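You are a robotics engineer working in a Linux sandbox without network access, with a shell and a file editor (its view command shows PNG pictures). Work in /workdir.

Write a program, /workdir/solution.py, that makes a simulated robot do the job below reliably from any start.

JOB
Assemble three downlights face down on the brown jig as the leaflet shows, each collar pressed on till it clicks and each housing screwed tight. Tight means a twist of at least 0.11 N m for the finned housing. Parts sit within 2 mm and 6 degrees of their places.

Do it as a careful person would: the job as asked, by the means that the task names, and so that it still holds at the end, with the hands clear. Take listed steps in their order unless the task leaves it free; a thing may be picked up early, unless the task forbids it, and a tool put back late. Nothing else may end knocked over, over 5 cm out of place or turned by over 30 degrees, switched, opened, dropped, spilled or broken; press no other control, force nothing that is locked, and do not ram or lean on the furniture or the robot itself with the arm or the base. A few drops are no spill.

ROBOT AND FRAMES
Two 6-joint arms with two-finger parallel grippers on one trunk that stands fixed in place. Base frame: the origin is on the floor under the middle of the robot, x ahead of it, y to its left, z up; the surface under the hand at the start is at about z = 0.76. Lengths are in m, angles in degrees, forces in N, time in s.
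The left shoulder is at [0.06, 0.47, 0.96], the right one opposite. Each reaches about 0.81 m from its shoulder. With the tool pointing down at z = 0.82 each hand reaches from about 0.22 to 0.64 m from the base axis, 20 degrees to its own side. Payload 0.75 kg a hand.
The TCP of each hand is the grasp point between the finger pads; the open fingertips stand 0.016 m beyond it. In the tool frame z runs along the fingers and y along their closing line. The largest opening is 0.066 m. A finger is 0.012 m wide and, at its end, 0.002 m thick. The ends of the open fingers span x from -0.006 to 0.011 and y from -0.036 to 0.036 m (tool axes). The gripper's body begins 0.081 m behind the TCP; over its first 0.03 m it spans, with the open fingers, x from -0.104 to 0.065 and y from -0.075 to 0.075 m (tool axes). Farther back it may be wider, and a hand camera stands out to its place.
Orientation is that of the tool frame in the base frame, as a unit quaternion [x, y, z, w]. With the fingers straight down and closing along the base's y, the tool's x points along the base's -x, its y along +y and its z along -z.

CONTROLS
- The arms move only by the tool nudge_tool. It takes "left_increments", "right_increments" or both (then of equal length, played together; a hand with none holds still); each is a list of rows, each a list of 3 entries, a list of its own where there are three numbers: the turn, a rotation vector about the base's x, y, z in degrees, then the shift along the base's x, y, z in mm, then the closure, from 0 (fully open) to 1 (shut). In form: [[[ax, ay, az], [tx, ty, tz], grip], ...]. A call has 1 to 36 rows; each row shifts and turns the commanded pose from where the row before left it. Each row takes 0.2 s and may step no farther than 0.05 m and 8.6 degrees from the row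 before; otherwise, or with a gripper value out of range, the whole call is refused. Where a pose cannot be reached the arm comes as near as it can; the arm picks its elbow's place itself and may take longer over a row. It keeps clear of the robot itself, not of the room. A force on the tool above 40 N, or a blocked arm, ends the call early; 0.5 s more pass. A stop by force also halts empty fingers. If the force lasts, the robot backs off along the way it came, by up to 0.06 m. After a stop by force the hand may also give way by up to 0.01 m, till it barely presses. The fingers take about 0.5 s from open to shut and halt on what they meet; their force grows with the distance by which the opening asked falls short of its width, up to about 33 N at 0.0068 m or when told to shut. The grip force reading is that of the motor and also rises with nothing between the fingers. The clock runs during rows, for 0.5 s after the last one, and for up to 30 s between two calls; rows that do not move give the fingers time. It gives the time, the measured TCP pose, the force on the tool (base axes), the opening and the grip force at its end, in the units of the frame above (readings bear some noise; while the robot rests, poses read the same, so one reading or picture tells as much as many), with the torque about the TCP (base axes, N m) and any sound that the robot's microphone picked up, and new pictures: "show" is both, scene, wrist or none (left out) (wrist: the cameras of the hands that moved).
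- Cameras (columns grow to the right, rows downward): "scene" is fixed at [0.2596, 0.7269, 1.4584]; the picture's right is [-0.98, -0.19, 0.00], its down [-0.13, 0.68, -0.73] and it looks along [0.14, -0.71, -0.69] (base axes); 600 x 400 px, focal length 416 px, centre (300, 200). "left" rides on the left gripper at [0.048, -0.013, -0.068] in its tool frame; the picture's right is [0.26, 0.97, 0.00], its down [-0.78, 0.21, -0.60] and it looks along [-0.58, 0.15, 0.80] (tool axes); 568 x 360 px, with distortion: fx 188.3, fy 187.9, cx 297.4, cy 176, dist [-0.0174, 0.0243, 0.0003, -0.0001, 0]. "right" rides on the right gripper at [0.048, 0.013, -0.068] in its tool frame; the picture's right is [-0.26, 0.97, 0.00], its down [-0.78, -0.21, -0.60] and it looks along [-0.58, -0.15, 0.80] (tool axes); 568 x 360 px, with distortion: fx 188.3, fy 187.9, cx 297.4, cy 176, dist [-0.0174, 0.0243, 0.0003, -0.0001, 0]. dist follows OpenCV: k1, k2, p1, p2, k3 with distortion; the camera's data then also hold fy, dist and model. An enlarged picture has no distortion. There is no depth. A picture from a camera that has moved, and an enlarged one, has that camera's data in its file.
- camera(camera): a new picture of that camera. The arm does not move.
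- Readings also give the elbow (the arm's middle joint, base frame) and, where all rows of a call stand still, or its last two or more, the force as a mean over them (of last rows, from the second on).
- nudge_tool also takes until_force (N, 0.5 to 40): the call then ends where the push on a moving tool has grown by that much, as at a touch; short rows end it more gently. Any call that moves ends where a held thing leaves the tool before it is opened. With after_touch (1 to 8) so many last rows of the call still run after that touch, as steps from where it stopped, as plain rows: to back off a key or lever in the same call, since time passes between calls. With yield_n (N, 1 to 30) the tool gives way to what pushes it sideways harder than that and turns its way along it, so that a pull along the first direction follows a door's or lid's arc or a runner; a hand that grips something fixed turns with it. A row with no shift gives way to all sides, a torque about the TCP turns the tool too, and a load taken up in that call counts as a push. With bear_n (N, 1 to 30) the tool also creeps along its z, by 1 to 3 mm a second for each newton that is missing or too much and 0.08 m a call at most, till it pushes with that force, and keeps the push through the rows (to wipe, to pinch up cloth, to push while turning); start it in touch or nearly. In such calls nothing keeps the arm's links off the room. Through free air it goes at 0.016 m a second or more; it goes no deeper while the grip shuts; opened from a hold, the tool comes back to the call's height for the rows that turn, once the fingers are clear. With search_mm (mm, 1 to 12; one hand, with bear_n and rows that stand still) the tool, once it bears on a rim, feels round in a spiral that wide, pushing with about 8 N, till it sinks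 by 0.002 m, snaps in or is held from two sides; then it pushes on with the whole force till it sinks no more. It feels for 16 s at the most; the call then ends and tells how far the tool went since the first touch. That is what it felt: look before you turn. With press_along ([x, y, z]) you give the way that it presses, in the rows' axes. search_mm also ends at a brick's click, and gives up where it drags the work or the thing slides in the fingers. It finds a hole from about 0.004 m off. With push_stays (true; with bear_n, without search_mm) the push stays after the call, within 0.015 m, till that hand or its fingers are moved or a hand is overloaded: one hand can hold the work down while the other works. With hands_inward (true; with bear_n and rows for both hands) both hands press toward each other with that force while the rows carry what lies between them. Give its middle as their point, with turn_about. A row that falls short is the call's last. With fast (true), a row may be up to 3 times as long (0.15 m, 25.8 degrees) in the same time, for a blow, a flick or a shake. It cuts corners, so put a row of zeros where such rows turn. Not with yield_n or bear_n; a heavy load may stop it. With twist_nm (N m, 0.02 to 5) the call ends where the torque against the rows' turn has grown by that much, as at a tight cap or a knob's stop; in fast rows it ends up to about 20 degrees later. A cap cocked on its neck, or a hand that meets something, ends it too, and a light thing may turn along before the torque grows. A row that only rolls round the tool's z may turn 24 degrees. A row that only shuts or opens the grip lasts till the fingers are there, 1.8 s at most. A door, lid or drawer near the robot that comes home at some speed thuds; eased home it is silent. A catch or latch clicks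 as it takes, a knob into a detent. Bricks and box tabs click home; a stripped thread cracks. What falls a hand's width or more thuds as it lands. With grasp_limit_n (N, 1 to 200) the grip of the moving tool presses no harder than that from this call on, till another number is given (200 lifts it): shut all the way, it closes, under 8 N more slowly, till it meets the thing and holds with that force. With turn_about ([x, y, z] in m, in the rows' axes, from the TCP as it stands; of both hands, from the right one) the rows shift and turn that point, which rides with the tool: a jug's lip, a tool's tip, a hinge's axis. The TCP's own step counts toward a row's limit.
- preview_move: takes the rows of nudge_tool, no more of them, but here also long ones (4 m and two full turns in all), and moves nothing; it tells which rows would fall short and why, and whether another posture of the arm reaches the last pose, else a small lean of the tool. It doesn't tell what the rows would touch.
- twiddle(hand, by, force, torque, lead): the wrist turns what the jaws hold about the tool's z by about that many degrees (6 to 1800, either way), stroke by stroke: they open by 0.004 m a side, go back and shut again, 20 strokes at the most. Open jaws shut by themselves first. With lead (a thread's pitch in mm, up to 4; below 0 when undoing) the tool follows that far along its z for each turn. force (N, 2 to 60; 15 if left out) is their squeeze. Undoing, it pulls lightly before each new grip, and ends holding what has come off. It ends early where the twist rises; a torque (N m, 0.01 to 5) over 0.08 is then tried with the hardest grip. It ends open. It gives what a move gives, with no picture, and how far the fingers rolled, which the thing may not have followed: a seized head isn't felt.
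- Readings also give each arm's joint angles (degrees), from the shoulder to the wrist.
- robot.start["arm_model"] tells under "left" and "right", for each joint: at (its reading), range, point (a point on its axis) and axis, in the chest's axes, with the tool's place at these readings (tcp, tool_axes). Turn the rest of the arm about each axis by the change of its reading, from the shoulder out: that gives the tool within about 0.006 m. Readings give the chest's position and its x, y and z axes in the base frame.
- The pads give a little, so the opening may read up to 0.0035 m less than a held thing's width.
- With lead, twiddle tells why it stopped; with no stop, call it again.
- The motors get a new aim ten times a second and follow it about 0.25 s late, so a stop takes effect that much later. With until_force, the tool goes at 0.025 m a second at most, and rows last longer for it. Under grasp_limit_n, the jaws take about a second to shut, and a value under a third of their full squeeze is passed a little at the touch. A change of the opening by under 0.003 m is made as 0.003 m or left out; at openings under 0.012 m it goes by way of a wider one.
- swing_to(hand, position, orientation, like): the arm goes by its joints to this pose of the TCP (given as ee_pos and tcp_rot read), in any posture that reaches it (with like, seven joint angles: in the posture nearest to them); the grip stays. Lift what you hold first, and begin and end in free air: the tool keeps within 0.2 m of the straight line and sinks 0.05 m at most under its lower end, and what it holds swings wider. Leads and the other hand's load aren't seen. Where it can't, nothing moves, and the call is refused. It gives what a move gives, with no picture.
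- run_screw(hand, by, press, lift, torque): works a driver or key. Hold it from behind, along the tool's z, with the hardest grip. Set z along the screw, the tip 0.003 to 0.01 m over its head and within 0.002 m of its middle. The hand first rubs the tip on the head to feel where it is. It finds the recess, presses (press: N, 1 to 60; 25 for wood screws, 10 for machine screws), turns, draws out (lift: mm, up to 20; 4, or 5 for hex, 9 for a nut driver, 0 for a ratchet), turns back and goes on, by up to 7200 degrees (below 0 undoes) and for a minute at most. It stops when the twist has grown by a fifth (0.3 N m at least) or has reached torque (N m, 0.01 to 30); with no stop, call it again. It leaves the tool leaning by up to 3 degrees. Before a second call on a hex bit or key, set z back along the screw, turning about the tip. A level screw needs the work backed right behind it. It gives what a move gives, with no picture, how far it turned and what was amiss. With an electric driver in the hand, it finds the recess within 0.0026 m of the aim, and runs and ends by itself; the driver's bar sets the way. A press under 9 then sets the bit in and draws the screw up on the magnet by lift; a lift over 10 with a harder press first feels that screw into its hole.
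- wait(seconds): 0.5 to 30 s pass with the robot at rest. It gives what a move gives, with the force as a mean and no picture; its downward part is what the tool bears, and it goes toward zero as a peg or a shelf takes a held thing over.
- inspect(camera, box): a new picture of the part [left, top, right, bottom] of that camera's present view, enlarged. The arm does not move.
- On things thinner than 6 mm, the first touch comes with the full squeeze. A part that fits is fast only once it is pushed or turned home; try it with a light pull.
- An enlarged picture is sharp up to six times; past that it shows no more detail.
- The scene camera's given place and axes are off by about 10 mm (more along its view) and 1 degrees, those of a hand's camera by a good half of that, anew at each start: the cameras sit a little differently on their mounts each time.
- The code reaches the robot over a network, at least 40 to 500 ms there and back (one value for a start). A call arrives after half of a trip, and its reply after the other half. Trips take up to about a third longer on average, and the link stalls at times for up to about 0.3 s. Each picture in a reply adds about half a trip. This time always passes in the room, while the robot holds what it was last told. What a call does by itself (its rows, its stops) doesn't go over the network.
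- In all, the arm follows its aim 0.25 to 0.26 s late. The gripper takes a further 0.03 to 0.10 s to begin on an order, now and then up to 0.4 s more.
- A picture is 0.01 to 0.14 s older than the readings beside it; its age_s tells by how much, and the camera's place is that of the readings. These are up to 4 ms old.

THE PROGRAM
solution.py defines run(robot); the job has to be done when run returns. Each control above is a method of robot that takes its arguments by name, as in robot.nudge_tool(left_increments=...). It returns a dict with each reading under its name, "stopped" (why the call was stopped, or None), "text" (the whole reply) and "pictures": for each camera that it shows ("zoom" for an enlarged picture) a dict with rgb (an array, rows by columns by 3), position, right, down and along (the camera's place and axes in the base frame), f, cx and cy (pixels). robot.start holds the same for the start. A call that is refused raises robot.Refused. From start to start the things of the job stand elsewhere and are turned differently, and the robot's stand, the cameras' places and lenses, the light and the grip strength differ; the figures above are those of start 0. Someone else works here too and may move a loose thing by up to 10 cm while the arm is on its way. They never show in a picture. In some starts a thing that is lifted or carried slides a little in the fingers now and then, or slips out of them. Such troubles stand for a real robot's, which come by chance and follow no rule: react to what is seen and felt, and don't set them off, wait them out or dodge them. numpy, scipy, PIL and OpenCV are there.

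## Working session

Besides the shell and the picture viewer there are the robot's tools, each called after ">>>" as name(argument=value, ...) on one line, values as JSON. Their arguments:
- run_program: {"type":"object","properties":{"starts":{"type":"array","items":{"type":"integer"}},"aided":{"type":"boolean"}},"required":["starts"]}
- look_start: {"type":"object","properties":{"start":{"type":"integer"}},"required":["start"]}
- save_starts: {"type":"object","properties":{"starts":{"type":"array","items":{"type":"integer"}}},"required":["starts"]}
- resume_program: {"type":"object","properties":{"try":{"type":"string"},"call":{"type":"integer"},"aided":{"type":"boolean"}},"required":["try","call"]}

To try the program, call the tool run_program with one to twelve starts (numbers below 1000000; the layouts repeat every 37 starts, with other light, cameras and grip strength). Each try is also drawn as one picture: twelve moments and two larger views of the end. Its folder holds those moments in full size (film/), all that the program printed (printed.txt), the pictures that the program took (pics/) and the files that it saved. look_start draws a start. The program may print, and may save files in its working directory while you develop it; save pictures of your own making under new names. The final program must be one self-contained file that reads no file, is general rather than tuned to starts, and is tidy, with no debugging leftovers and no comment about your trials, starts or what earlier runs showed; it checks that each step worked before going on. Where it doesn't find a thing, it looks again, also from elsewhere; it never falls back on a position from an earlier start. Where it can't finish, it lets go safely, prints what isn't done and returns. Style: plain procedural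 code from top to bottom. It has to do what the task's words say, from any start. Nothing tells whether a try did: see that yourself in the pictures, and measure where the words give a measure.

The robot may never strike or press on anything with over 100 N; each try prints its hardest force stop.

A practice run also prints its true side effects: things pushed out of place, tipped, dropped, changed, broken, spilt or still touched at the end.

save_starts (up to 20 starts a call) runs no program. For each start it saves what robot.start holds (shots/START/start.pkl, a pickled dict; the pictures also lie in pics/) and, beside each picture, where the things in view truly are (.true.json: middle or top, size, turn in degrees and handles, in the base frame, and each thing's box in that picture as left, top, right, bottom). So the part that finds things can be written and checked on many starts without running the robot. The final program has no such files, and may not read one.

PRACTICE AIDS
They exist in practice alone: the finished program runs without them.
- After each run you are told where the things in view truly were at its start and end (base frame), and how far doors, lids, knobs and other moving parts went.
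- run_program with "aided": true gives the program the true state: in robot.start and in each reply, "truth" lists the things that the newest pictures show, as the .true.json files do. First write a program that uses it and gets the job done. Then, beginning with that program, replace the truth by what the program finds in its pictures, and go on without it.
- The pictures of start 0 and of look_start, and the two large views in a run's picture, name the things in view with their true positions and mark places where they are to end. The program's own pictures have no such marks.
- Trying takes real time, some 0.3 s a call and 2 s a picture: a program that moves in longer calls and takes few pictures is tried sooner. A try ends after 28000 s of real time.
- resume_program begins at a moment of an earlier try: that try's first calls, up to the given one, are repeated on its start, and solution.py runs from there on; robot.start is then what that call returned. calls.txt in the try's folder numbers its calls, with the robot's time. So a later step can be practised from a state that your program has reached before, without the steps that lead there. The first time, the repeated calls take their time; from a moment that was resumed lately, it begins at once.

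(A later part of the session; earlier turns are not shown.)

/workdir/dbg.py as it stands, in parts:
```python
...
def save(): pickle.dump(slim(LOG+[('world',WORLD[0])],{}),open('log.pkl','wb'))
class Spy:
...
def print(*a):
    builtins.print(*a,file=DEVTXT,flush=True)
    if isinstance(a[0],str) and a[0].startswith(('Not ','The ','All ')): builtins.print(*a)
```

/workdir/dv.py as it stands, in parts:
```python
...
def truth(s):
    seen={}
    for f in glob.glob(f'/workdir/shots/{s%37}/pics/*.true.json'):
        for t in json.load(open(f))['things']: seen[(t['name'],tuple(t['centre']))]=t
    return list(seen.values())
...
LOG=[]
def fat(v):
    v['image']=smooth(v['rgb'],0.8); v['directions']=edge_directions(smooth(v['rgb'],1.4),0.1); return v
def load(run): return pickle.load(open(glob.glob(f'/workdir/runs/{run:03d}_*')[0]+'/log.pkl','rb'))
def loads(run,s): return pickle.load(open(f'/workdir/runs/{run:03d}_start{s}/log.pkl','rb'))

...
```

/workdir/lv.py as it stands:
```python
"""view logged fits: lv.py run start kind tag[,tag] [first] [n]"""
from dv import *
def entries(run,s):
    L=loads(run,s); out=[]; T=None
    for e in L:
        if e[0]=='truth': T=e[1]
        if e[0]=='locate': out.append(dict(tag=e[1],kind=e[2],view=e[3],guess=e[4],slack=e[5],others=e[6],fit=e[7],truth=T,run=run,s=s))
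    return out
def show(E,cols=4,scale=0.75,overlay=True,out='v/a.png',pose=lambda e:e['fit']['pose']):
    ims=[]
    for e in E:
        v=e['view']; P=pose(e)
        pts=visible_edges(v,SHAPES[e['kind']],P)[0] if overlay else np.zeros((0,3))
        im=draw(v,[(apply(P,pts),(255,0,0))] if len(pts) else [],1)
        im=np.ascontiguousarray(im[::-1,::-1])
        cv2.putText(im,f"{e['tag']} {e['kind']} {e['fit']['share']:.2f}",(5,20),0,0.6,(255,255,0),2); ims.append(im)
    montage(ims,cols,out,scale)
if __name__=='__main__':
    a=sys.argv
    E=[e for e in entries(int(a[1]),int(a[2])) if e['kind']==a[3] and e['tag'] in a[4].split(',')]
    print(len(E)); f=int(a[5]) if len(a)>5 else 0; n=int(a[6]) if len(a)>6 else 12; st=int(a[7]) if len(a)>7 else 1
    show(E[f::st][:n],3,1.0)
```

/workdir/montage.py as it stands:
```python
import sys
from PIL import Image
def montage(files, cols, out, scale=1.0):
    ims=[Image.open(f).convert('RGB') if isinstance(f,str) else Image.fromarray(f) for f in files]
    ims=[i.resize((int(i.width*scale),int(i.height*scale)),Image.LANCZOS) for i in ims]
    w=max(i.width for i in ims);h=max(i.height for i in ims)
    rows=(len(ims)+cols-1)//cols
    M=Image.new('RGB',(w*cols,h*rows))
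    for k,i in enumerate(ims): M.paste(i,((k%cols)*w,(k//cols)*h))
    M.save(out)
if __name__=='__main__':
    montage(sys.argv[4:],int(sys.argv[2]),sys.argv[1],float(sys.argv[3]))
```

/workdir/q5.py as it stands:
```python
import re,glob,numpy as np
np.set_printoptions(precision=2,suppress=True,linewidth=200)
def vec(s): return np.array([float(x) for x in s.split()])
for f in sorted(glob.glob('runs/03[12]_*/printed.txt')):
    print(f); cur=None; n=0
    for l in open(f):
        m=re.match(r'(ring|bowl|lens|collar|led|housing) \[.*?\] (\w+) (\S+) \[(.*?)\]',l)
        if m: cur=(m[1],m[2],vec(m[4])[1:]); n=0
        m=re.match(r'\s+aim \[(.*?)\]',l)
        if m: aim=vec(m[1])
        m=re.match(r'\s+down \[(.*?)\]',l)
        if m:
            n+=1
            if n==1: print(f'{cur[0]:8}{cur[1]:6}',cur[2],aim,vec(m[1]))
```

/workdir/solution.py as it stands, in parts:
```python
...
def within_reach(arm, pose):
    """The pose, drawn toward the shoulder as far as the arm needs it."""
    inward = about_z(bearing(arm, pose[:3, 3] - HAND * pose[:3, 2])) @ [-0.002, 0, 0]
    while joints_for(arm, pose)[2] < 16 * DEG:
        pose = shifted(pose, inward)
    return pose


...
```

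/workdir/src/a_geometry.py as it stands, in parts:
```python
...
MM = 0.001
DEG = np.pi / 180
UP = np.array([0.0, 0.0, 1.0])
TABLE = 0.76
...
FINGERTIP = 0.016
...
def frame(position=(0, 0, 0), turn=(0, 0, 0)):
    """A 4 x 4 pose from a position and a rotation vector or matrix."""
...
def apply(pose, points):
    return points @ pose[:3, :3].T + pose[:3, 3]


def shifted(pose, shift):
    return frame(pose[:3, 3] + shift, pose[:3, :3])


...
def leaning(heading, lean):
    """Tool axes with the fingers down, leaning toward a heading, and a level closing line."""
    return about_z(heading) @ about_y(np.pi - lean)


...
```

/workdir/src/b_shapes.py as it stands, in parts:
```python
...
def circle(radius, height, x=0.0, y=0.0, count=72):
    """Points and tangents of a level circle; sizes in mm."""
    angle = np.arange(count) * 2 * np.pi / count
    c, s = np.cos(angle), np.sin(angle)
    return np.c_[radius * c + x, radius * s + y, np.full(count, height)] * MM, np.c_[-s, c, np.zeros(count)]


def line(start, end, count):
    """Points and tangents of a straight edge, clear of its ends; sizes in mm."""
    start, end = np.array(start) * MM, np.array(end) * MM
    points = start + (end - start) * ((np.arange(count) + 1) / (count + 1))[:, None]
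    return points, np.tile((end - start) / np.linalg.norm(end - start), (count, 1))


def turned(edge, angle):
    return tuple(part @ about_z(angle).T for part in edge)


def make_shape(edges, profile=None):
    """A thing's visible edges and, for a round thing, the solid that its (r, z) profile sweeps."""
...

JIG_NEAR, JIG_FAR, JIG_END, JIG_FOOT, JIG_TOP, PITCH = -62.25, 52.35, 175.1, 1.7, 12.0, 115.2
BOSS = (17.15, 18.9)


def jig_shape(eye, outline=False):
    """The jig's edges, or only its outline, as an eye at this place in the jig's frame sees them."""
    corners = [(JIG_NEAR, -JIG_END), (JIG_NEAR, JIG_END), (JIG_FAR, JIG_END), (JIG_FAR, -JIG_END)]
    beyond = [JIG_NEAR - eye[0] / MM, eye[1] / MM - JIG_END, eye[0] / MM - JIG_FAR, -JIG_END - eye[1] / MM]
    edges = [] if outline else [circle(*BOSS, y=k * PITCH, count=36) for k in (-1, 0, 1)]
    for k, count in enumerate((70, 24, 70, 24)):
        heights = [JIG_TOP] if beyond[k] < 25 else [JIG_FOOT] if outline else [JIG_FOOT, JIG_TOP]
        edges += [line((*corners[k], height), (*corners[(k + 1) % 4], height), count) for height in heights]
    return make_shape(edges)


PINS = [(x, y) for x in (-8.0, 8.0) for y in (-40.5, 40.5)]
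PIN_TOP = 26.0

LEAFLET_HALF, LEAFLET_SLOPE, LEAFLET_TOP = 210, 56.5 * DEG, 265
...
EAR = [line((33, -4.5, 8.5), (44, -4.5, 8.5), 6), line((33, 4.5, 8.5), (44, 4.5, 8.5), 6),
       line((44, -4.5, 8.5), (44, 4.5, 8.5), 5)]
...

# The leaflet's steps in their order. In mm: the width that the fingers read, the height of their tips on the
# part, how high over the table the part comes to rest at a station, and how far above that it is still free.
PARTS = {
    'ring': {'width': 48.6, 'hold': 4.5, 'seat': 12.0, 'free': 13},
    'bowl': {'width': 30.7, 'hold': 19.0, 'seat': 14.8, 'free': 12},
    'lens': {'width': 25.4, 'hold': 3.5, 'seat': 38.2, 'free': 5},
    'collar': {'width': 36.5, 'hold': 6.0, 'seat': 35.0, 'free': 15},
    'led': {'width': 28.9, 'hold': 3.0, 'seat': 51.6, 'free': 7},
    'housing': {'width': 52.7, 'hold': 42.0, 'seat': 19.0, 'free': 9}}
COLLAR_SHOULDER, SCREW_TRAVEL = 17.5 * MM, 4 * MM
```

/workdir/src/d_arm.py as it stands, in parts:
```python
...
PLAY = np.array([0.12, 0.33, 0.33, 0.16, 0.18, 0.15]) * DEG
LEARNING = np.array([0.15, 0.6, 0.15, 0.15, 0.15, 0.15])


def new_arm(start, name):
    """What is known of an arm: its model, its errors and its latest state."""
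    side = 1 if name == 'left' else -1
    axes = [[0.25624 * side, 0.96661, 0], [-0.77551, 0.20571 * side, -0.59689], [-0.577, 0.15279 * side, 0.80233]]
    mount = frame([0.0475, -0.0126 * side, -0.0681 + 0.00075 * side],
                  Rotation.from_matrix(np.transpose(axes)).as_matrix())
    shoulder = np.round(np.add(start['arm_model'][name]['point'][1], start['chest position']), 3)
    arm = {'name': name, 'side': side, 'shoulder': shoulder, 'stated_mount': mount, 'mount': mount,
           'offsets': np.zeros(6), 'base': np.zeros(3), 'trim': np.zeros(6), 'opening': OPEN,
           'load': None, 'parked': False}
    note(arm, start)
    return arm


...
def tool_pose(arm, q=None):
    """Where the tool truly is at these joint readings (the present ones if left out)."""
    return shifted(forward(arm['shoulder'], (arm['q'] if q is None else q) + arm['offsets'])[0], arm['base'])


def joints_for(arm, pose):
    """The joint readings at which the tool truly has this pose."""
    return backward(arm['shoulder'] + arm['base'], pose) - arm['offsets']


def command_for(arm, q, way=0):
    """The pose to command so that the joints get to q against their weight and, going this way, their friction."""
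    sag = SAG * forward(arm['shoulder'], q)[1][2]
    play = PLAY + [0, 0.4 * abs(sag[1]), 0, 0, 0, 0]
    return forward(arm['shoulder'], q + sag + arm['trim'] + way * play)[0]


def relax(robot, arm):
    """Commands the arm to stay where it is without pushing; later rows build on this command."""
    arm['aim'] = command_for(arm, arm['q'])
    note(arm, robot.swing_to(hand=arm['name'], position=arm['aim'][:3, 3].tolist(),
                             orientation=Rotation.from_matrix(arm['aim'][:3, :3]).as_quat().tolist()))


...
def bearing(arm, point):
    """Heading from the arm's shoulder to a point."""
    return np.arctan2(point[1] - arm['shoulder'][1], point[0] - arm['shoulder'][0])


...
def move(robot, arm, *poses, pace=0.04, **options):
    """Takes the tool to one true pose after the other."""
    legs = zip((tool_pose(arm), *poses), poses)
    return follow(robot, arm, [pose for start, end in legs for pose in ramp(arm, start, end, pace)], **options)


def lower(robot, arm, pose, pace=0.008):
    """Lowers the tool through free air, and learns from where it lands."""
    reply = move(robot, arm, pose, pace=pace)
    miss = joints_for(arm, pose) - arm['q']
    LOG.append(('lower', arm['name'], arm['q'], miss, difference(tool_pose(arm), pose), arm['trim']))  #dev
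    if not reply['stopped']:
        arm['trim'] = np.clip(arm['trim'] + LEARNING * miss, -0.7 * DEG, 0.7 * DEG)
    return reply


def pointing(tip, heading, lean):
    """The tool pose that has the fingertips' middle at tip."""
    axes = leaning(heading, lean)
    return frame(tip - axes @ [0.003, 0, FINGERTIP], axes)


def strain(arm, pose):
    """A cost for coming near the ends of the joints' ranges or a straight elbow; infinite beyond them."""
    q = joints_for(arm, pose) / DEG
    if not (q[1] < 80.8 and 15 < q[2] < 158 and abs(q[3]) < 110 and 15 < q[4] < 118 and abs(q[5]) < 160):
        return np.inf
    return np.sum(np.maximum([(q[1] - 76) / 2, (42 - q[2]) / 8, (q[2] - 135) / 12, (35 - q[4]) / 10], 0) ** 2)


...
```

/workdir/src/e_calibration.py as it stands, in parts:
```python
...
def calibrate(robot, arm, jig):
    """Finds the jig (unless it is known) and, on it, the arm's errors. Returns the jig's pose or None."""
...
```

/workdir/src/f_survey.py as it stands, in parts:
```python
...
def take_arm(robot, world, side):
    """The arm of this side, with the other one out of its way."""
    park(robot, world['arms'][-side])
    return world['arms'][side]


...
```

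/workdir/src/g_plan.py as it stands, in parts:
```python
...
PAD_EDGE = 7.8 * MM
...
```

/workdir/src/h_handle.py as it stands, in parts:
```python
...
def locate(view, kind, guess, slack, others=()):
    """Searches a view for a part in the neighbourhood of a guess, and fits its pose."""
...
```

```bash
cd /workdir && sed -i 's/03\[12\]/032/' q5.py && python3 q5.py
```

```text
runs/032_start10/printed.txt
ring    left   [-50.   0.] [-0.15  0.48 16.77] [ 1.33 -0.44  0.39]
ring    left   [-80.   0.] [ 0.52  0.39 17.37] [0.68 0.43 0.56]
ring    right  [50.  8.] [ 0.52  0.67 18.71] [ 0.81 -0.36  1.08]
bowl    left   [-30.   0.] [ 0.33  0.62 15.86] [ 0.06 -0.84  1.56]
bowl    left   [-40.   8.] [ 0.43 -1.17 15.35] [ 0.25 -0.73  1.24]
bowl    right  [50.  8.] [ 0.38  0.59 17.03] [-0.2   0.31  1.62]
lens    left   [-30.   0.] [-0.09  0.23  8.37] [ 2.61 -1.16  3.96]
lens    left   [-40.   8.] [0.02 0.11 8.38] [ 0.81 -0.38  2.17]
lens    right  [50.  8.] [-0.37 -0.36  7.33] [1.11 0.72 3.15]
collar  left   [-40.   8.] [-0.35 -1.05 19.94] [ 0.77 -0.51  1.21]
collar  right  [50.  8.] [ 1.01  0.33 21.19] [0.75 0.67 1.1 ]
collar  left   [-10.  21.] [-0.71  0.52 17.58] [ 1.09 -0.82  0.78]
led     right  [50.  8.] [-0.69 -0.87  9.87] [0.47 1.07 2.45]
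led     left   [-40.  15.] [ 0.19  0.11 10.54] [ 0.3  -0.9   1.63]
runs/032_start11/printed.txt
ring    left   [-70.   0.] [ 0.72  0.17 18.2 ] [ 0.06 -0.05  0.63]
ring    left   [-70.   0.] [ 0.72 -0.22 16.74] [-0.05 -0.46  0.01]
ring    right  [60.  8.] [ 1.97  1.4  19.68] [0.12 0.18 1.36]
bowl    left   [-40.   0.] [ 0.32 -0.23 16.9 ] [-0.4  -0.11  1.34]
bowl    left   [-50.   0.] [-0.26  0.24 16.56] [-0.29 -0.59  1.29]
bowl    right  [50.  8.] [-0.52  0.86 17.35] [0.52 0.15 1.36]
lens    left   [-40.   0.] [ 0.24 -1.1   9.16] [ 2.85 -0.97  4.32]
lens    left   [-50.   0.] [-0.65  0.01 10.41] [1.14 0.11 4.59]
lens    left   [-40.   8.] [-0.18 -0.18  8.05] [ 1.74 -1.5   3.64]
lens    left   [-50.  21.] [ 0.64 -1.19 13.68] [ 1.35 -2.35  4.46]
lens    right  [50.  8.] [-0.52  0.22  9.44] [-0.01  0.6   2.47]
collar  right  [50.  8.] [-0.44  0.08 19.6 ] [-0.14  0.75  1.75]
collar  left   [-40.   0.] [-0.18  0.83 19.97] [ 0.08 -0.12  1.43]
collar  right  [30. 43.] [-1.01 -1.24 16.74] [3.   1.55 7.11]
led     left   [-40.   0.] [-0.01 -0.91 11.06] [ 0.18 -0.54  2.34]
led     right  [50.  8.] [ 1.18 -0.16 12.53] [0.58 0.33 2.44]
led     left   [-50.   0.] [-0.29  0.42 11.17] [ 0.41 -0.58  2.41]
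housing left   [-50.   0.] [ 0.45  0.07 14.27] [-1.12  0.13  2.07]
housing left   [-40.   0.] [-1.33  1.06 11.67] [ 0.46 -0.52  2.85]
housing right  [20. 32.] [-1.76 -0.76 11.16] [-0.37  0.    0.3 ]
runs/032_start13/printed.txt
ring    left   [-50.  15.] [ 0.28  1.68 15.57] [ 1.1 -0.   0.5]
ring    right  [50.  0.] [ 0.83 -0.12 17.37] [0.09 0.12 1.07]
ring    right  [50. 15.] [ 1.05 -0.23 18.45] [0.35 0.86 0.76]
bowl    right  [30.  8.] [ 1.32  2.76 18.46] [ 0.2  -0.08  1.29]
bowl    left   [-40.  15.] [-1.71  0.2  12.47] [ 1.41 -0.64  0.67]
bowl    right  [40. 15.] [-0.13 -1.19 14.92] [0.61 0.07 1.52]
lens    right  [30.  0.] [0.76 0.24 9.  ] [-0.02  0.77  2.33]
lens    right  [40. 27.] [ 3.26 -0.69 12.31] [3.32 1.96 4.5 ]
lens    right  [10. 15.] [-1.6  -0.94  4.07] [0.45 1.69 2.9 ]
runs/032_start8/printed.txt
ring    right  [-50.   8.] [-0.64  1.01 16.2 ] [ 0.25 -0.25  0.67]
ring    right  [50.  0.] [ 0.32  1.04 17.49] [-0.03 -0.01  1.03]
ring    right  [50.  0.] [-0.37 -0.47 15.93] [-0.21  0.22  0.88]
bowl    right  [40. 21.] [-2.12 -0.48 13.17] [0.14 0.67 0.94]
bowl    right  [30.  0.] [-0.53  1.04 16.84] [0.13 0.85 1.28]
bowl    right  [-30.  27.] [-0.59  0.35 16.55] [0.03 0.95 0.81]
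lens    right  [30.  0.] [ 0.22 -1.54  8.09] [0.32 1.09 2.19]
lens    right  [40.  0.] [-1.19  0.6   9.28] [-0.14  0.8   2.34]
lens    right  [20.  0.] [-0.15 -0.95  8.82] [1.5  0.94 3.45]
collar  right  [30.  0.] [-0.38 -0.24 18.78] [0.82 0.57 1.16]
collar  right  [40.  0.] [-2.68 -1.43 18.92] [0.11 0.66 1.87]
collar  right  [20.  8.] [ 0.06  0.42 20.04] [0.87 0.48 1.56]
led     right  [30.  0.] [ 0.9   0.6  11.86] [ 0.56 -0.05  1.72]
led     right  [40.  0.] [ 1.09  1.29 13.77] [-0.12  0.74  2.2 ]
led     right  [20.  0.] [-0.93  0.67 11.62] [0.58 0.6  1.98]
housing right  [30.  0.] [-1.72  0.42 12.31] [-0.04 -0.16  1.77]
housing right  [40.  0.] [-1.38 -0.61  9.85] [0.16 0.41 2.58]
housing right  [20.  0.] [ 0.51 -0.58 13.49] [0.1  0.27 1.52]
```

```bash
cd /workdir && cat > q6.py <<'E'
from dv import *
np.set_printoptions(precision=2,suppress=True,linewidth=200)
L=[e for e in loads(32,13) if e[0]=='lower' and e[1]=='right']
for e in L[-16:]: print((e[2]/DEG).round(0),e[3]/DEG,e[4][:3]/MM,e[5]/DEG)
for s in (8,10,11,13):
  for h in('left','right'):
    L=[e for e in loads(32,s) if e[0]=='lower' and e[1]==h]
    if len(L)>5: 
        M=np.array([e[3] for e in L])/DEG; D=np.array([e[4][:3] for e in L])/MM
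        print(s,h,len(L),'sd',M.std(0),'xyz',D.std(0),'ac',np.array([np.corrcoef(M[1:,j],M[:-1,j])[0,1] for j in range(6)]))
E
python3 q6.py; ls *.py | tr '\n' ' '
```

```text
[62. 49. 73. -0. 43. -5.] [-0.08  0.01 -0.3  -0.05  0.4   0.11] [-1.   -0.   -1.17] [ 0.    0.03 -0.01 -0.04 -0.04  0.1 ]
[62. 50. 73. -0. 42. -5.] [-0.03 -0.08 -0.16 -0.04  0.16 -0.07] [-0.72 -0.45 -1.52] [-0.01  0.04 -0.06 -0.04  0.02  0.12]
[40. 62. 45.  1. 59. -7.] [ 0.05 -0.22  0.23  0.07 -0.34  0.13] [ 0.06 -0.92 -1.29] [-0.01 -0.01 -0.08 -0.05  0.05  0.11]
[50. 37. 94.  1. 50. -7.] [-0.02  0.39 -0.26 -0.04  0.06  0.15] [-0.55 -0.31  1.73] [-0.01 -0.15 -0.05 -0.04 -0.    0.13]
[50. 39. 95.  1. 47. -7.] [ 0.11 -0.09 -0.12 -0.12 -0.32 -0.02] [-1.12 -2.02 -1.11] [-0.01  0.09 -0.08 -0.05  0.01  0.15]
[50. 40. 95.  1. 46. -7.] [-0.06  0.12 -0.12  0.08  0.02 -0.32] [-0.47 -0.18  0.39] [ 0.01  0.03 -0.1  -0.06 -0.04  0.15]
[31. 58. 50.  1. 72. -7.] [ 0.02 -0.1   0.22 -0.05 -0.09 -0.05] [0.52 0.3  0.19] [-0.    0.1  -0.12 -0.05 -0.04  0.1 ]
[ 25.  71.  32.  23.  59. -61.] [ 0.08 -1.03  1.78 -0.01 -0.81 -0.11] [ 2.35  0.78 -1.32] [ 0.    0.04 -0.09 -0.06 -0.05  0.09]
[ 25.  72.  33.  23.  57. -62.] [ 0.07 -0.44  1.44 -0.03 -0.41  0.06] [3.78 1.32 3.61] [ 0.01 -0.57  0.18 -0.06 -0.17  0.08]
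[ 25.  73.  34.  24.  56. -62.] [ 0.03 -0.16  0.92  0.19 -0.21 -0.24] [3.08 0.64 3.44] [ 0.02 -0.7   0.39 -0.07 -0.24  0.09]
[ 39.  54.  62.   6.  37. -11.] [ 0.19  0.11  0.29  0.02  0.08 -0.04] [ 2.92 -0.3   3.13] [ 0.03 -0.7   0.53 -0.04 -0.27  0.05]
[40. 60. 44.  1. 62. -7.] [-0.04  0.36  0.06  0.05 -0.37 -0.15] [-0.4   0.03  3.85] [ 0.06 -0.63  0.58 -0.04 -0.26  0.04]
[40. 62. 39.  1. 64. -7.] [-0.12  0.16  0.28  0.06 -0.37 -0.19] [-0.53  1.05  3.09] [ 0.05 -0.42  0.58 -0.03 -0.31  0.02]
[40. 62. 42.  1. 61. -7.] [-0.04  0.5  -0.7  -0.    0.34 -0.11] [-1.1  -0.29  1.47] [ 0.03 -0.32  0.63 -0.02 -0.37 -0.01]
[40. 63. 43.  1. 59. -7.] [-0.03  0.33 -0.97  0.02  0.65 -0.09] [-1.41 -0.87 -1.64] [ 0.02 -0.02  0.52 -0.02 -0.32 -0.02]
[43. 64. 42. -9. 63. 29.] [ 0.1  -0.48  0.06 -0.37 -0.15  0.26] [-1.06 -0.99 -4.99] [ 0.02  0.18  0.38 -0.02 -0.22 -0.04]
8 left 13 sd [0.05 0.19 0.29 0.19 0.29 0.25] xyz [0.65 0.49 0.98] ac [-0.31  0.16  0.31 -0.19  0.29 -0.59]
8 right 83 sd [0.09 0.16 0.24 0.14 0.23 0.2 ] xyz [0.69 0.68 1.13] ac [ 0.22 -0.37 -0.17  0.09 -0.15  0.03]
10 left 49 sd [0.07 0.17 0.27 0.17 0.26 0.27] xyz [0.74 0.72 1.23] ac [ 0.02 -0.29  0.09 -0.05 -0.12 -0.1 ]
10 right 24 sd [0.07 0.19 0.22 0.14 0.24 0.16] xyz [0.58 0.55 1.12] ac [ 0.03 -0.33 -0.18  0.33 -0.06 -0.11]
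11 left 67 sd [0.07 0.14 0.27 0.17 0.28 0.22] xyz [0.7  0.66 1.13] ac [ 0.21 -0.14 -0.03 -0.16  0.01 -0.05]
11 right 45 sd [0.08 0.29 0.42 0.2  0.38 0.28] xyz [0.92 0.56 1.82] ac [ 0.11 -0.13  0.06  0.13  0.04  0.05]
13 left 24 sd [0.06 0.23 0.32 0.12 0.29 0.18] xyz [0.7  0.54 1.19] ac [ 0.09 -0.22 -0.05  0.   -0.06 -0.01]
13 right 29 sd [0.09 0.29 0.52 0.16 0.29 0.2 ] xyz [1.37 0.84 1.97] ac [0.02 0.3  0.6  0.15 0.17 0.25]
ba1.py ba2.py ba3.py cal15.py dbg.py devlib.py dv.py exp.py kin.py lv.py m1.py m2.py m3.py m4.py m5.py m6.py m7.py m8.py montage.py mv1.py p1.py p2.py p3.py p4.py q1.py q2.py q3.py q4.py q5.py q6.py s1.py s10.py s11.py s12.py s13.py s14.py s2.py s3.py s4.py s5.py s6.py s7.py s8.py s9.py solution.py t1.py t10.py t2.py t3.py t4.py t5.py t6.py t7.py t8.py t9.py tv.py 
```

```bash
cd /workdir && python3 - <<'E'
import re
p='src/b_shapes.py'; s=open(p).read()
s=s.replace('''JIG_NEAR, JIG_FAR, JIG_END, JIG_FOOT, JIG_TOP, PITCH = -62.25, 52.35, 175.1, 1.7, 12.0, 115.2
BOSS = (17.15, 18.9)
''','''JIG_NEAR, JIG_FAR, JIG_END, JIG_TOP, PITCH = -62.25, 52.35, 175.1, 12.0, 115.2
LOWER_EDGE, UPPER_EDGE, BOSS = 0.6, 10.9, (17.1, 17.9)
''')
s=s.replace("heights = [JIG_TOP] if beyond[k] < 25 else [JIG_FOOT] if outline else [JIG_FOOT, JIG_TOP]","heights = [UPPER_EDGE] if beyond[k] < 25 else [LOWER_EDGE] if outline else [LOWER_EDGE, UPPER_EDGE]")
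s=s.replace('''PINS = [(x, y) for x in (-8.0, 8.0) for y in (-40.5, 40.5)]
PIN_TOP = 26.0
''','''PINS = [(x, y) for x in (-7.75, 7.75) for y in (-40.6, 40.6)]
PIN_TOP = 24.9
''')
a=s.index('EAR = ['); b=s.index("# The leaflet's steps")
s=s[:a]+'''EAR = [line((33, -4.5, 8.85), (44, -4.5, 8.85), 6), line((33, 4.5, 8.85), (44, 4.5, 8.85), 6),
       line((44, -4.5, 8.85), (44, 4.5, 8.85), 5)]
EARS = EAR + [turned(edge, np.pi) for edge in EAR]
FIN = [line((13, -1.15, 62.3), (26.3, -1.15, 62.3), 4), line((13, 1.15, 62.3), (26.3, 1.15, 62.3), 4),
       line((26.85, -1.5, 62.3), (26.85, 1.5, 62.3), 2)]
FINS = [turned(edge, k * np.pi / 8) for k in range(16) for edge in FIN]
SHAPES = {
    'jig': make_shape([circle(*BOSS)] + [circle(1.2, PIN_TOP, x, y, 12) for x, y in PINS]
                      + [circle(3, JIG_TOP, x, y, 12) for x, y in PINS], [(0, 12), (18, 12), BOSS, (0, BOSS[1])]),
    'ring': make_shape([circle(35.1, 3), circle(24.35, 13.1), circle(23.35, 12.9), circle(19.9, 3)] + EARS,
                       [(20, 0), (35.1, 0), (35.1, 3), (24.35, 3), (24.35, 13), (23.35, 13), (23.35, 3), (20, 3)]),
    'bowl': make_shape([circle(10.95, 23.4), circle(15.4, 26), circle(22.15, 1)],
                       [(0, 0), (22.1, 0), (21, 10), (15.4, 20), (15.4, 26), (14.2, 26), (14.2, 23.4), (0, 23.4)]),
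    'lens': make_shape([circle(13.57, 8), circle(12.02, 8.15), circle(13.56, 0.66)],
                       [(0, 0), (13.55, 0), (13.55, 8), (0, 8)]),
    'collar': make_shape([circle(4.9, 22.85, count=36), circle(16, 17.9), circle(17.85, 17.9), circle(19, 0.35)],
                         [(0, 0), (19, 0), (17.85, 17.8), (8, 17.8), (6.1, 22.7), (0, 22.7)]),
    'led': make_shape([circle(10, 9.2), circle(15.03, 8.6), circle(15.1, 0.2)], [(0, 0), (15, 0), (15, 8.7), (0, 9)]),
    'housing': make_shape([circle(28.55, 1.9)] + FINS, [(0, 0), (28.5, 0), (26.3, 62), (0, 62)])}

'''+s[b:]
s=s.replace("'ring': {'width': 48.6, 'hold': 4.5,","'ring': {'width': 48.6, 'hold': 4.2,").replace("'lens': {'width': 25.4, 'hold': 3.5,","'lens': {'width': 25.4, 'hold': 4.2,").replace("'led': {'width': 28.9, 'hold': 3.0,","'led': {'width': 28.9, 'hold': 3.3,")
s=s.replace("COLLAR_SHOULDER, SCREW_TRAVEL = 17.5 * MM","COLLAR_SHOULDER, SCREW_TRAVEL = 17.9 * MM")
open(p,'w').write(s)
p='src/d_arm.py'; s=open(p).read()
s=s.replace("LEARNING = np.array([0.15, 0.6, 0.15, 0.15, 0.15, 0.15])\n","")
s=s.replace("""    if not reply['stopped']:
        arm['trim'] = np.clip(arm['trim'] + LEARNING * miss, -0.7 * DEG, 0.7 * DEG)
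""","""    if not reply['stopped'] and arm['q'][2] > 42 * DEG:
        arm['trim'] = arm['trim'] + 0.12 * np.clip(miss, -0.4 * DEG, 0.4 * DEG)
""")
open(p,'w').write(s)
E
cat > q7.py <<'E'
from dv import *
np.set_printoptions(precision=2,suppress=True,linewidth=200)
for r,s in ((31,14),(32,8),(32,10),(32,11),(32,13)):
  for h in('left','right'):
    L=[e for e in loads(r,s) if e[0]=='lower' and e[1]==h and e[2][2]>42*DEG]
    if len(L)>5: 
        M=np.array([e[3]+e[5] for e in L])/DEG
        print(s,h,len(L),'mean',M.mean(0),'sd',M.std(0),'ac',np.array([np.corrcoef(M[1:,j],M[:-1,j])[0,1] for j in range(6)]))
E
python3 q7.py
cat > e_touch.py <<'E'

def run(robot):
    robot = Spy(robot)
    world = {'arms': {1: new_arm(robot.start, 'left'), -1: new_arm(robot.start, 'right')}, 'jig': None,'parts':[]}
    WORLD.append(world)
    for arm in world['arms'].values(): relax(robot, arm)
    for side in (1,-1):
        arm=take_arm(robot, world, side)
        world['jig'] = calibrate(robot, arm, world['jig'])
    for side,tip in ((1,SPOT[0]),(-1,SPOT[1])):
        arm=take_arm(robot, world, side)
        tip=np.r_[tip,TABLE]; h=bearing(arm,tip)
        for lean in (0,20,40,46,50,54,58,62):
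            axes=leaning(h,lean*DEG); corner=np.array([PAD_EDGE,0,FINGERTIP])
            P=lambda z: frame(tip+z*UP-axes@corner,axes)
            print(side,lean,strain(arm,P(0)),joints_for(arm,P(0))/DEG)
            if not np.isfinite(strain(arm,P(0))): continue
            move(robot,arm,P(0.12)); move(robot,arm,P(0.035),pace=0.02)
            out=[]
            for z in np.arange(30,-12,-3)*MM:
                move(robot,arm,P(z),pace=0.003); zz=apply(tool_pose(arm),corner)[2]-TABLE
                out.append(round(zz/MM,1))
                if zz-z>0.008: break
            print('The lean',side,lean,out[-7:],round(z/MM))
            move(robot,arm,shifted(tool_pose(arm),0.1*UP),pace=0.02)
    save()
E
python3 - <<'E'
import pickle,numpy as np
for s in (4,8,9,10,11,13,14,16,19):
    W=pickle.load(open(f'/workdir/world{s}.pkl','rb')); 
    P=np.array([p['pose'][:2,3] for p in W['parts'] if p['pose'] is not None])
    print(s,W['jig'][:2,3].round(2),'left parts',P[P[:,1]>0.1].round(2).tolist(), 'min y',P[:,1].min().round(2))
E
```

```text
14 left 29 mean [-0.02 -0.02 -0.03  0.02 -0.08 -0.06] sd [0.07 0.1  0.19 0.13 0.23 0.21] ac [0.29 0.26 0.4  0.3  0.39 0.46]
14 right 52 mean [ 0.    0.03 -0.01  0.   -0.04  0.03] sd [0.07 0.15 0.16 0.15 0.21 0.22] ac [0.15 0.39 0.16 0.37 0.14 0.16]
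8 left 10 mean [-0.03 -0.   -0.07 -0.03 -0.01 -0.15] sd [0.06 0.09 0.15 0.19 0.18 0.24] ac [-0.34 -0.2  -0.52 -0.32  0.01 -0.69]
8 right 77 mean [ 0.02 -0.03  0.05  0.   -0.14  0.09] sd [0.09 0.14 0.23 0.14 0.22 0.2 ] ac [ 0.3   0.07 -0.1   0.18 -0.09  0.14]
10 left 42 mean [ 0.02 -0.01 -0.01 -0.03 -0.04  0.03] sd [0.07 0.14 0.21 0.17 0.23 0.26] ac [ 0.27  0.   -0.23 -0.13 -0.22 -0.13]
10 right 19 mean [ 0.04 -0.03  0.04 -0.06 -0.11  0.09] sd [0.07 0.12 0.19 0.13 0.19 0.16] ac [-0.01 -0.31 -0.06  0.19  0.22 -0.16]
11 left 58 mean [ 0.01 -0.   -0.06 -0.03 -0.03 -0.  ] sd [0.07 0.11 0.18 0.17 0.23 0.23] ac [ 0.14  0.17  0.13 -0.21  0.24 -0.  ]
11 right 26 mean [-0.03 -0.02 -0.06  0.01 -0.07  0.02] sd [0.09 0.2  0.25 0.18 0.25 0.28] ac [ 0.17  0.12 -0.06  0.14 -0.12  0.16]
13 left 20 mean [-0.    0.09 -0.1   0.    0.05 -0.08] sd [0.06 0.2  0.29 0.11 0.25 0.17] ac [ 0.15 -0.07 -0.22  0.18 -0.08 -0.26]
13 right 25 mean [ 0.02 -0.04  0.01 -0.08 -0.08  0.1 ] sd [0.09 0.18 0.28 0.15 0.23 0.2 ] ac [-0.03  0.04  0.25  0.16 -0.1   0.32]
4 [ 0.47 -0.12] left parts [[0.52, 0.12], [0.34, 0.19], [0.62, 0.33], [0.45, 0.22], [0.28, 0.28], [0.57, 0.25]] min y -0.51
8 [ 0.45 -0.24] left parts [[0.44, 0.29], [0.28, 0.24], [0.56, 0.15], [0.24, 0.13]] min y -0.67
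9 [ 0.46 -0.03] left parts [[0.5, 0.25], [0.27, 0.27], [0.39, 0.23], [0.49, 0.42], [0.35, 0.45], [0.3, 0.11]] min y -0.35
10 [0.49 0.08] left parts [[0.35, 0.34], [0.35, 0.22], [0.37, 0.53], [0.35, 0.45], [0.45, 0.43], [0.27, 0.11]] min y -0.35
11 [0.47 0.06] left parts [[0.3, 0.39], [0.53, 0.3], [0.54, 0.44], [0.25, 0.19], [0.43, 0.41], [0.57, 0.17], [0.29, 0.12], [0.31, 0.28]] min y -0.39
13 [ 0.52 -0.09] left parts [[0.35, 0.15], [0.44, 0.3], [0.57, 0.3], [0.66, 0.33], [0.42, 0.4], [0.45, 0.14]] min y -0.51
14 [ 0.48 -0.01] left parts [[0.33, 0.45], [0.31, 0.23], [0.45, 0.22], [0.5, 0.41], [0.51, 0.51], [0.39, 0.33]] min y -0.37
16 [ 0.47 -0.03] left parts [[0.41, 0.25], [0.55, 0.22], [0.29, 0.28], [0.43, 0.43], [0.28, 0.44], [0.42, 0.36], [0.27, 0.15]] min y -0.45
19 [0.48 0.02] left parts [[0.54, 0.26], [0.41, 0.34], [0.29, 0.24], [0.5, 0.4], [0.49, 0.51], [0.3, 0.38], [0.35, 0.16]] min y -0.36
```

```bash
cd /workdir && python3 - <<'E'
p='src/d_arm.py'; s=open(p).read()
a=s.index('def lower('); b=s.index('def pointing(')
s=s[:a]+s[b:]
s=s.replace("'trim': np.zeros(6), ","").replace("q + sag + arm['trim'] + way","q + sag + way")
open(p,'w').write(s)
E
grep -n "lower(" src/*.py; python3 - <<'E'
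import pickle,numpy as np
for s in (8,4):
    W=pickle.load(open(f'/workdir/world{s}.pkl','rb')); 
    print([(p['kind'],p['pose'][:2,3].round(2).tolist()) for p in W['parts'] if p['pose'] is not None and p['pose'][0,3]>0.5], W['leaflet'][:2,3])
E
ls shots/8/pics
```

```text
src/g_plan.py:172:    return reply if reply['stopped'] or ends[1][2, 3] < goal[2, 3] + 0.002 else lower(robot, arm, goal, 0.015)
src/h_handle.py:77:        lower(robot, arm, above(height), pace=0.006)
src/h_handle.py:173:        lower(robot, arm, holding(arm, seat, free + 0.004), pace=0.005)
src/h_handle.py:219:        lower(robot, arm, frame(top + 0.008 * UP - touch, axes), pace=0.005)
src/h_handle.py:259:    lower(robot, arm, grip_pose('housing', place, plan['first'], plan['lean']))
[('bowl', [0.56, -0.05]), ('bowl', [0.56, 0.15]), ('collar', [0.58, -0.29]), ('housing', [0.57, -0.42])] [ 0.62381446 -0.07411027]
[('ring', [0.52, 0.12]), ('bowl', [0.62, 0.33]), ('lens', [0.52, -0.36]), ('lens', [0.57, 0.25]), ('lens', [0.56, -0.25]), ('collar', [0.63, -0.22]), ('led', [0.59, -0.06]), ('housing', [0.61, -0.44])] [0.63373922 0.05207046]
000_left.json
000_left.png
000_left.true.json
000_right.json
000_right.png
000_right.true.json
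000_scene.json
000_scene.png
000_scene.true.json
```

View /workdir/shots/8/pics/000_scene.png

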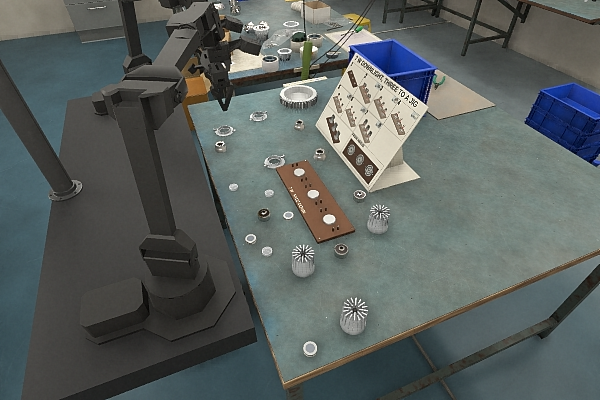

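```bash
cd /workdir && sed -i 's/lower(robot, arm, goal, 0.015)/move(robot, arm, goal, pace=0.015)/' src/g_plan.py && sed -i 's/lower(robot, arm, grip_pose(.housing., place, plan\[.first.\], plan\[.lean.\]))/move(robot, arm, grip_pose('"'housing'"', place, plan['"'first'"'], plan['"'lean'"']), pace=0.008)/; s/ lower(robot/ move(robot/' src/h_handle.py && cat > e_touch.py <<'E'

def run(robot):
    robot = Spy(robot)
    world = {'arms': {1: new_arm(robot.start, 'left'), -1: new_arm(robot.start, 'right')}, 'jig': None,'parts':[]}
    WORLD.append(world)
    for arm in world['arms'].values(): relax(robot, arm)
    arm=take_arm(robot, world, -1)
    world['jig'] = calibrate(robot, arm, world['jig'])
    h=-11*DEG
    for lean in (10,30,43,47,50,53,56):
        axes=leaning(h,lean*DEG); corner=np.array([PAD_EDGE,0,FINGERTIP])
        for D in np.arange(0.78,0.5,-0.002):
            tip=np.r_[arm['shoulder'][:2]+D*np.array([np.cos(h),np.sin(h)]),TABLE]
            P=lambda z: frame(tip+z*UP-axes@corner,axes)
            q=joints_for(arm,P(-0.008))/DEG
            if q[1]<79.5 and q[2]>25: break
        print('The pose',lean,round(D,3),q)
        move(robot,arm,within_reach(arm,P(0.12))); move(robot,arm,P(0.035),pace=0.02)
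        out=[]
        for z in np.arange(27,-13,-3)*MM:
            move(robot,arm,P(z),pace=0.003); zz=apply(tool_pose(arm),corner)[2]-TABLE
            out.append(round(float(zz/MM),1))
            if zz-z>0.008: break
        print('The lean',lean,out[-7:],round(z/MM), np.arccos(-tool_pose(arm)[2,2])/DEG)
        move(robot,arm,within_reach(arm,shifted(tool_pose(arm),0.1*UP)),pace=0.02)
    save()
E
cat src/*.py dbg.py e_touch.py > solution.py
```

```text
(no output)
```

>>> run_program(starts=[8])

```text
start 8: the program ran to its end; ended at 280 s after 139 calls; force stops 0; side effects: none; picture: runs/033_start8/film.png
truly, at the start (base frame, m): trim ring middle [0.303, 0.252, 0.766], turned 151.0 degrees; small bowl middle [0.58, 0.166, 0.773], turned -121.0 degrees; spot lens middle [0.35, -0.158, 0.765], turned -90.0 degrees; led module middle [0.244, -0.317, 0.765], turned -109.0 degrees; trim ring middle [0.418, -0.009, 0.766], turned 21.0 degrees; small bowl middle [0.263, 0.139, 0.773], turned -94.0 degrees; led module middle [0.37, -0.274, 0.765], turned 12.0 degrees; trim ring middle [0.456, 0.305, 0.766], turned -156.0 degrees; small bowl middle [0.575, -0.041, 0.773], turned 16.0 degrees; spot lens middle [0.253, -0.087, 0.765], turned -138.0 degrees; led module middle [0.276, -0.658, 0.765], turned 138.0 degrees; small collar middle [0.305, -0.246, 0.771], turned -27.0 degrees; finned housing middle [0.388, -0.637, 0.791], turned -55.0 degrees; small collar middle [0.452, -0.45, 0.771], turned -65.0 degrees; finned housing middle [0.342, -0.457, 0.791], turned 131.0 degrees; small collar middle [0.599, -0.282, 0.771], turned -104.0 degrees
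truly, at the end (base frame, m): trim ring middle [0.303, 0.252, 0.766], turned 151.0 degrees; small bowl middle [0.58, 0.166, 0.773], turned -121.0 degrees; spot lens middle [0.35, -0.158, 0.765], turned -90.0 degrees; led module middle [0.244, -0.317, 0.765], turned -109.0 degrees; trim ring middle [0.418, -0.009, 0.766], turned 21.0 degrees; small bowl middle [0.263, 0.139, 0.773], turned -94.0 degrees; led module middle [0.37, -0.274, 0.765], turned 12.0 degrees; trim ring middle [0.456, 0.305, 0.766], turned -156.0 degrees; small bowl middle [0.575, -0.041, 0.773], turned 16.0 degrees; spot lens middle [0.253, -0.087, 0.765], turned -138.0 degrees; led module middle [0.276, -0.658, 0.765], turned 138.0 degrees; small collar middle [0.305, -0.246, 0.771], turned -27.0 degrees; finned housing middle [0.388, -0.637, 0.791], turned -55.0 degrees; small collar middle [0.452, -0.45, 0.771], turned -65.0 degrees; finned housing middle [0.342, -0.457, 0.791], turned 131.0 degrees; small collar middle [0.599, -0.282, 0.771], turned -104.0 degrees
The pose 10 0.608 [-12.19  76.79  25.3    2.77  68.59  -3.37]
The lean 10 [6.1, 4.9, 0.6, -1.3, -1.2, -1.4, -1.6] -12 10.468861173321857
The pose 30 0.678 [-12.19  78.56  26.25   2.91  45.87  -3.45]
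The lean 30 [6.1, 6.3, 0.9, -0.6, -1.1, -1.1, -1.0] -12 31.438633335750815
The pose 43 0.712 [-12.19  79.42  30.03   3.12  28.24  -3.64]
The lean 43 [11.7, 4.2, 5.5, 5.2, -0.0, -0.4, -0.8] -9 43.98106781621273
The pose 47 0.718 [-12.19  79.04  32.92   3.27  21.73  -3.79]
The lean 47 [12.6, 7.0, 5.9, 1.5, -0.2, -0.4, -0.5] -9 47.771658905060974
The pose 50 0.722 [-12.19  78.94  34.82   3.47  16.93  -3.98]
The lean 50 [9.4, 8.2, 6.4, 2.6, -0.2, -0.3, -0.6] -9 50.670087871380694
The pose 53 0.726 [-12.19  79.11  36.26   3.81  12.31  -4.32]
The lean 53 [13.0, 7.7, 6.3, 6.4, 0.1, -0.3, -0.4] -9 53.50822616152489
The pose 56 0.728 [-12.2   78.99  38.42   4.74   7.27  -5.25]
The lean 56 [12.6, 8.3, 7.5, 3.3, 2.0, -0.3, -0.4] -9 56.82908682529768
```

```bash
cd /workdir && python3 - <<'E'
from dv import *
import pickle
out=[]
for s in range(20):
    st=pickle.load(open(f'shots/{s}/start.pkl','rb'))
    sh=[np.add(st['arm_model'][n]['point'][1], st['chest position']) for n in('left','right')]
    T=truth(s)
    D=sorted([(round(min(np.hypot(*(np.array(t['centre'][:2])-x[:2])) for x in sh),3),t['name'].split()[-1],t['centre'][:2]) for t in T],reverse=True)
    print(s,len(T),sh[0].round(3),D[:2])
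E
```

```text
0 16 [0.06 0.47 0.96] [(np.float64(0.681), 'module', [0.556, -0.003]), (np.float64(0.636), 'collar', [0.654, -0.243])]
1 16 [0.06 0.47 0.96] [(np.float64(0.546), 'ring', [0.555, 0.239]), (np.float64(0.532), 'module', [0.384, -0.048])]
2 16 [0.06 0.47 0.96] [(np.float64(0.598), 'housing', [0.604, -0.223]), (np.float64(0.563), 'collar', [0.598, -0.306])]
3 16 [0.06 0.47 0.96] [(np.float64(0.695), 'module', [0.665, -0.129]), (np.float64(0.638), 'collar', [0.64, -0.205])]
4 16 [0.06 0.47 0.96] [(np.float64(0.665), 'module', [0.582, -0.058]), (np.float64(0.619), 'collar', [0.629, -0.225])]
5 15 [0.06 0.47 0.96] [(np.float64(0.624), 'ring', [0.586, 0.134]), (np.float64(0.605), 'collar', [0.65, -0.338])]
6 16 [0.06 0.47 0.96] [(np.float64(0.681), 'housing', [0.669, -0.165]), (np.float64(0.629), 'collar', [0.68, -0.362])]
7 16 [0.06 0.47 0.96] [(np.float64(0.706), 'housing', [0.719, -0.218]), (np.float64(0.686), 'module', [0.665, -0.147])]
8 16 [0.06 0.47 0.96] [(np.float64(0.67), 'bowl', [0.575, -0.041]), (np.float64(0.602), 'bowl', [0.58, 0.166])]
9 16 [0.06 0.47 0.96] [(np.float64(0.602), 'collar', [0.567, -0.145]), (np.float64(0.586), 'housing', [0.593, -0.228])]
10 16 [0.06 0.47 0.96] [(np.float64(0.726), 'module', [0.617, -0.004]), (np.float64(0.66), 'housing', [0.598, -0.087])]
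11 16 [0.06 0.47 0.96] [(np.float64(0.722), 'collar', [0.632, -0.029]), (np.float64(0.601), 'collar', [0.572, -0.156])]
12 16 [0.06 0.47 0.96] [(np.float64(0.634), 'housing', [0.575, -0.1]), (np.float64(0.563), 'module', [0.569, -0.23])]
13 16 [0.06 0.47 0.96] [(np.float64(0.691), 'housing', [0.743, -0.366]), (np.float64(0.625), 'module', [0.623, -0.198])]
14 16 [0.06 0.47 0.96] [(np.float64(0.687), 'housing', [0.724, -0.293]), (np.float64(0.665), 'module', [0.552, -0.022])]
15 16 [0.06 0.47 0.96] [(np.float64(0.676), 'module', [0.552, -0.006]), (np.float64(0.576), 'collar', [0.549, -0.166])]
16 16 [0.06 0.47 0.96] [(np.float64(0.564), 'housing', [0.586, -0.266]), (np.float64(0.555), 'module', [0.356, 0.001])]
17 16 [0.06 0.47 0.96] [(np.float64(0.573), 'module', [0.573, -0.215]), (np.float64(0.527), 'ring', [0.537, 0.246])]
18 16 [0.06 0.47 0.96] [(np.float64(0.661), 'housing', [0.713, -0.367]), (np.float64(0.64), 'collar', [0.64, -0.199])]
19 16 [0.06 0.47 0.96] [(np.float64(0.647), 'module', [0.56, 0.059]), (np.float64(0.623), 'module', [0.572, -0.115])]
```

```bash
cd /workdir && cat > q8.py <<'E'
from ba3 import *
import builtins
E=pickle.load(open('E32.pkl','rb'))
import dv
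dv.print=lambda *a:None
for e in E:
    g=e['guess'].copy()
    if e['tag']=='held' : g=shifted(e['fit']['pose'],np.random.randn(3)*0.0007)
    else: g[2,3]+=0.0011*(e['tag']!='after')
    oth=[(SHAPES[k],p) for k,p in e['oth']] if e['tag']=='base' else ()
    e['new']=locate(fat(e['view']),e['kind'],g,e['slack'],oth); del e['view']['image'],e['view']['directions']; LOG.clear()
for kind in list(PARTS)+['jig']:
    for tag in ('fetch','held','after','base'):
        S=[e for e in E if e['kind']==kind and e['tag']==tag]
        if S:
            d=np.array([(e['new']['pose'][2,3]-e['z'])*1e3-1.1 for e in S if e['tilt']<=1]); sh=np.array([e['new']['share'] for e in S])
            t=np.array([np.arccos(min(1,e['new']['pose'][2,2]))/DEG-e['tilt'] for e in S])
            print(f'{kind:8}{tag:6}',len(S),'z',np.percentile(d,[0,50,100]).round(1),'share',np.percentile(sh,[0,10,50]).round(2),'tilt',np.percentile(t,[0,50,100]).round(1))
pickle.dump(E,open('E32.pkl','wb'))
E
time python3 q8.py
```

```text
ring    fetch  44 z [-1.9 -0.   1.1] share [0.72 0.77 0.84] tilt [0.  0.1 0.3]
ring    held   52 z [-1.4  0.1  1. ] share [0.46 0.63 0.73] tilt [-1.5  0.2  1.3]
ring    after  15 z [-0.4  0.   0.3] share [0.79 0.8  0.86] tilt [0.  0.1 0.3]
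ring    base   376 z [-11.7  -0.    1.7] share [0.3  0.68 0.76] tilt [-2.   0.1  0.2]
bowl    fetch  38 z [-1.3 -0.   1.2] share [0.87 0.91 0.95] tilt [0.  0.1 0.5]
bowl    held   49 z [-1.7 -0.   0.8] share [0.76 0.82 0.9 ] tilt [-0.7  0.2  0.6]
bowl    after  15 z [-1.  -0.4  0.3] share [0.7  0.74 0.8 ] tilt [0.1 0.3 0.8]
bowl    base   21 z [-0.4  0.2  2.1] share [0.   0.57 0.73] tilt [-0.9  0.1  0.2]
lens    fetch  37 z [-1.2  0.   0.6] share [0.44 0.86 0.91] tilt [-7.9  0.1  0.2]
lens    held   163 z [-1.   0.1  3.2] share [0.6  0.75 0.85] tilt [-2.2  0.1  1.8]
lens    after  17 z [-4.9 -0.   0.5] share [0.4  0.48 0.77] tilt [-6.5  0.2  0.9]
collar  fetch  28 z [-1.2 -0.4  0.6] share [0.82 0.89 0.91] tilt [0.  0.1 0.4]
collar  held   35 z [-1.   0.   1.2] share [0.72 0.81 0.9 ] tilt [-1.9  0.2  0.9]
collar  after  9 z [-5.1 -0.2  0.9] share [0.43 0.77 0.87] tilt [0.1 0.4 0.6]
collar  base   15 z [-4.9 -4.2  0.5] share [0.39 0.41 0.52] tilt [-6.8  0.1  0.2]
led     fetch  27 z [-1.3 -0.2 11.4] share [0.2  0.74 0.9 ] tilt [0.  0.1 0.1]
led     held   56 z [-0.4  0.   0.9] share [0.22 0.28 0.96] tilt [-46.5   0.1   0.7]
led     after  10 z [-0.5 -0.1  0.3] share [0.28 0.75 0.93] tilt [-13.    0.2   0.4]
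housing fetch  22 z [-1.  -0.7  0.5] share [0.96 0.96 0.97] tilt [0.1 0.1 0.4]
housing held   54 z [-0.6  0.1  1. ] share [0.87 0.92 0.94] tilt [-0.8  0.   0.5]
housing after  11 z [-0.4 -0.1  0.1] share [0.93 0.94 0.95] tilt [0.1 0.2 0.4]
jig     base   57 z [-0.5 -0.   0.5] share [0.59 0.67 0.73] tilt [0.  0.1 0.2]
real	1m3.583s
user	1m0.131s
sys	0m4.904s
```

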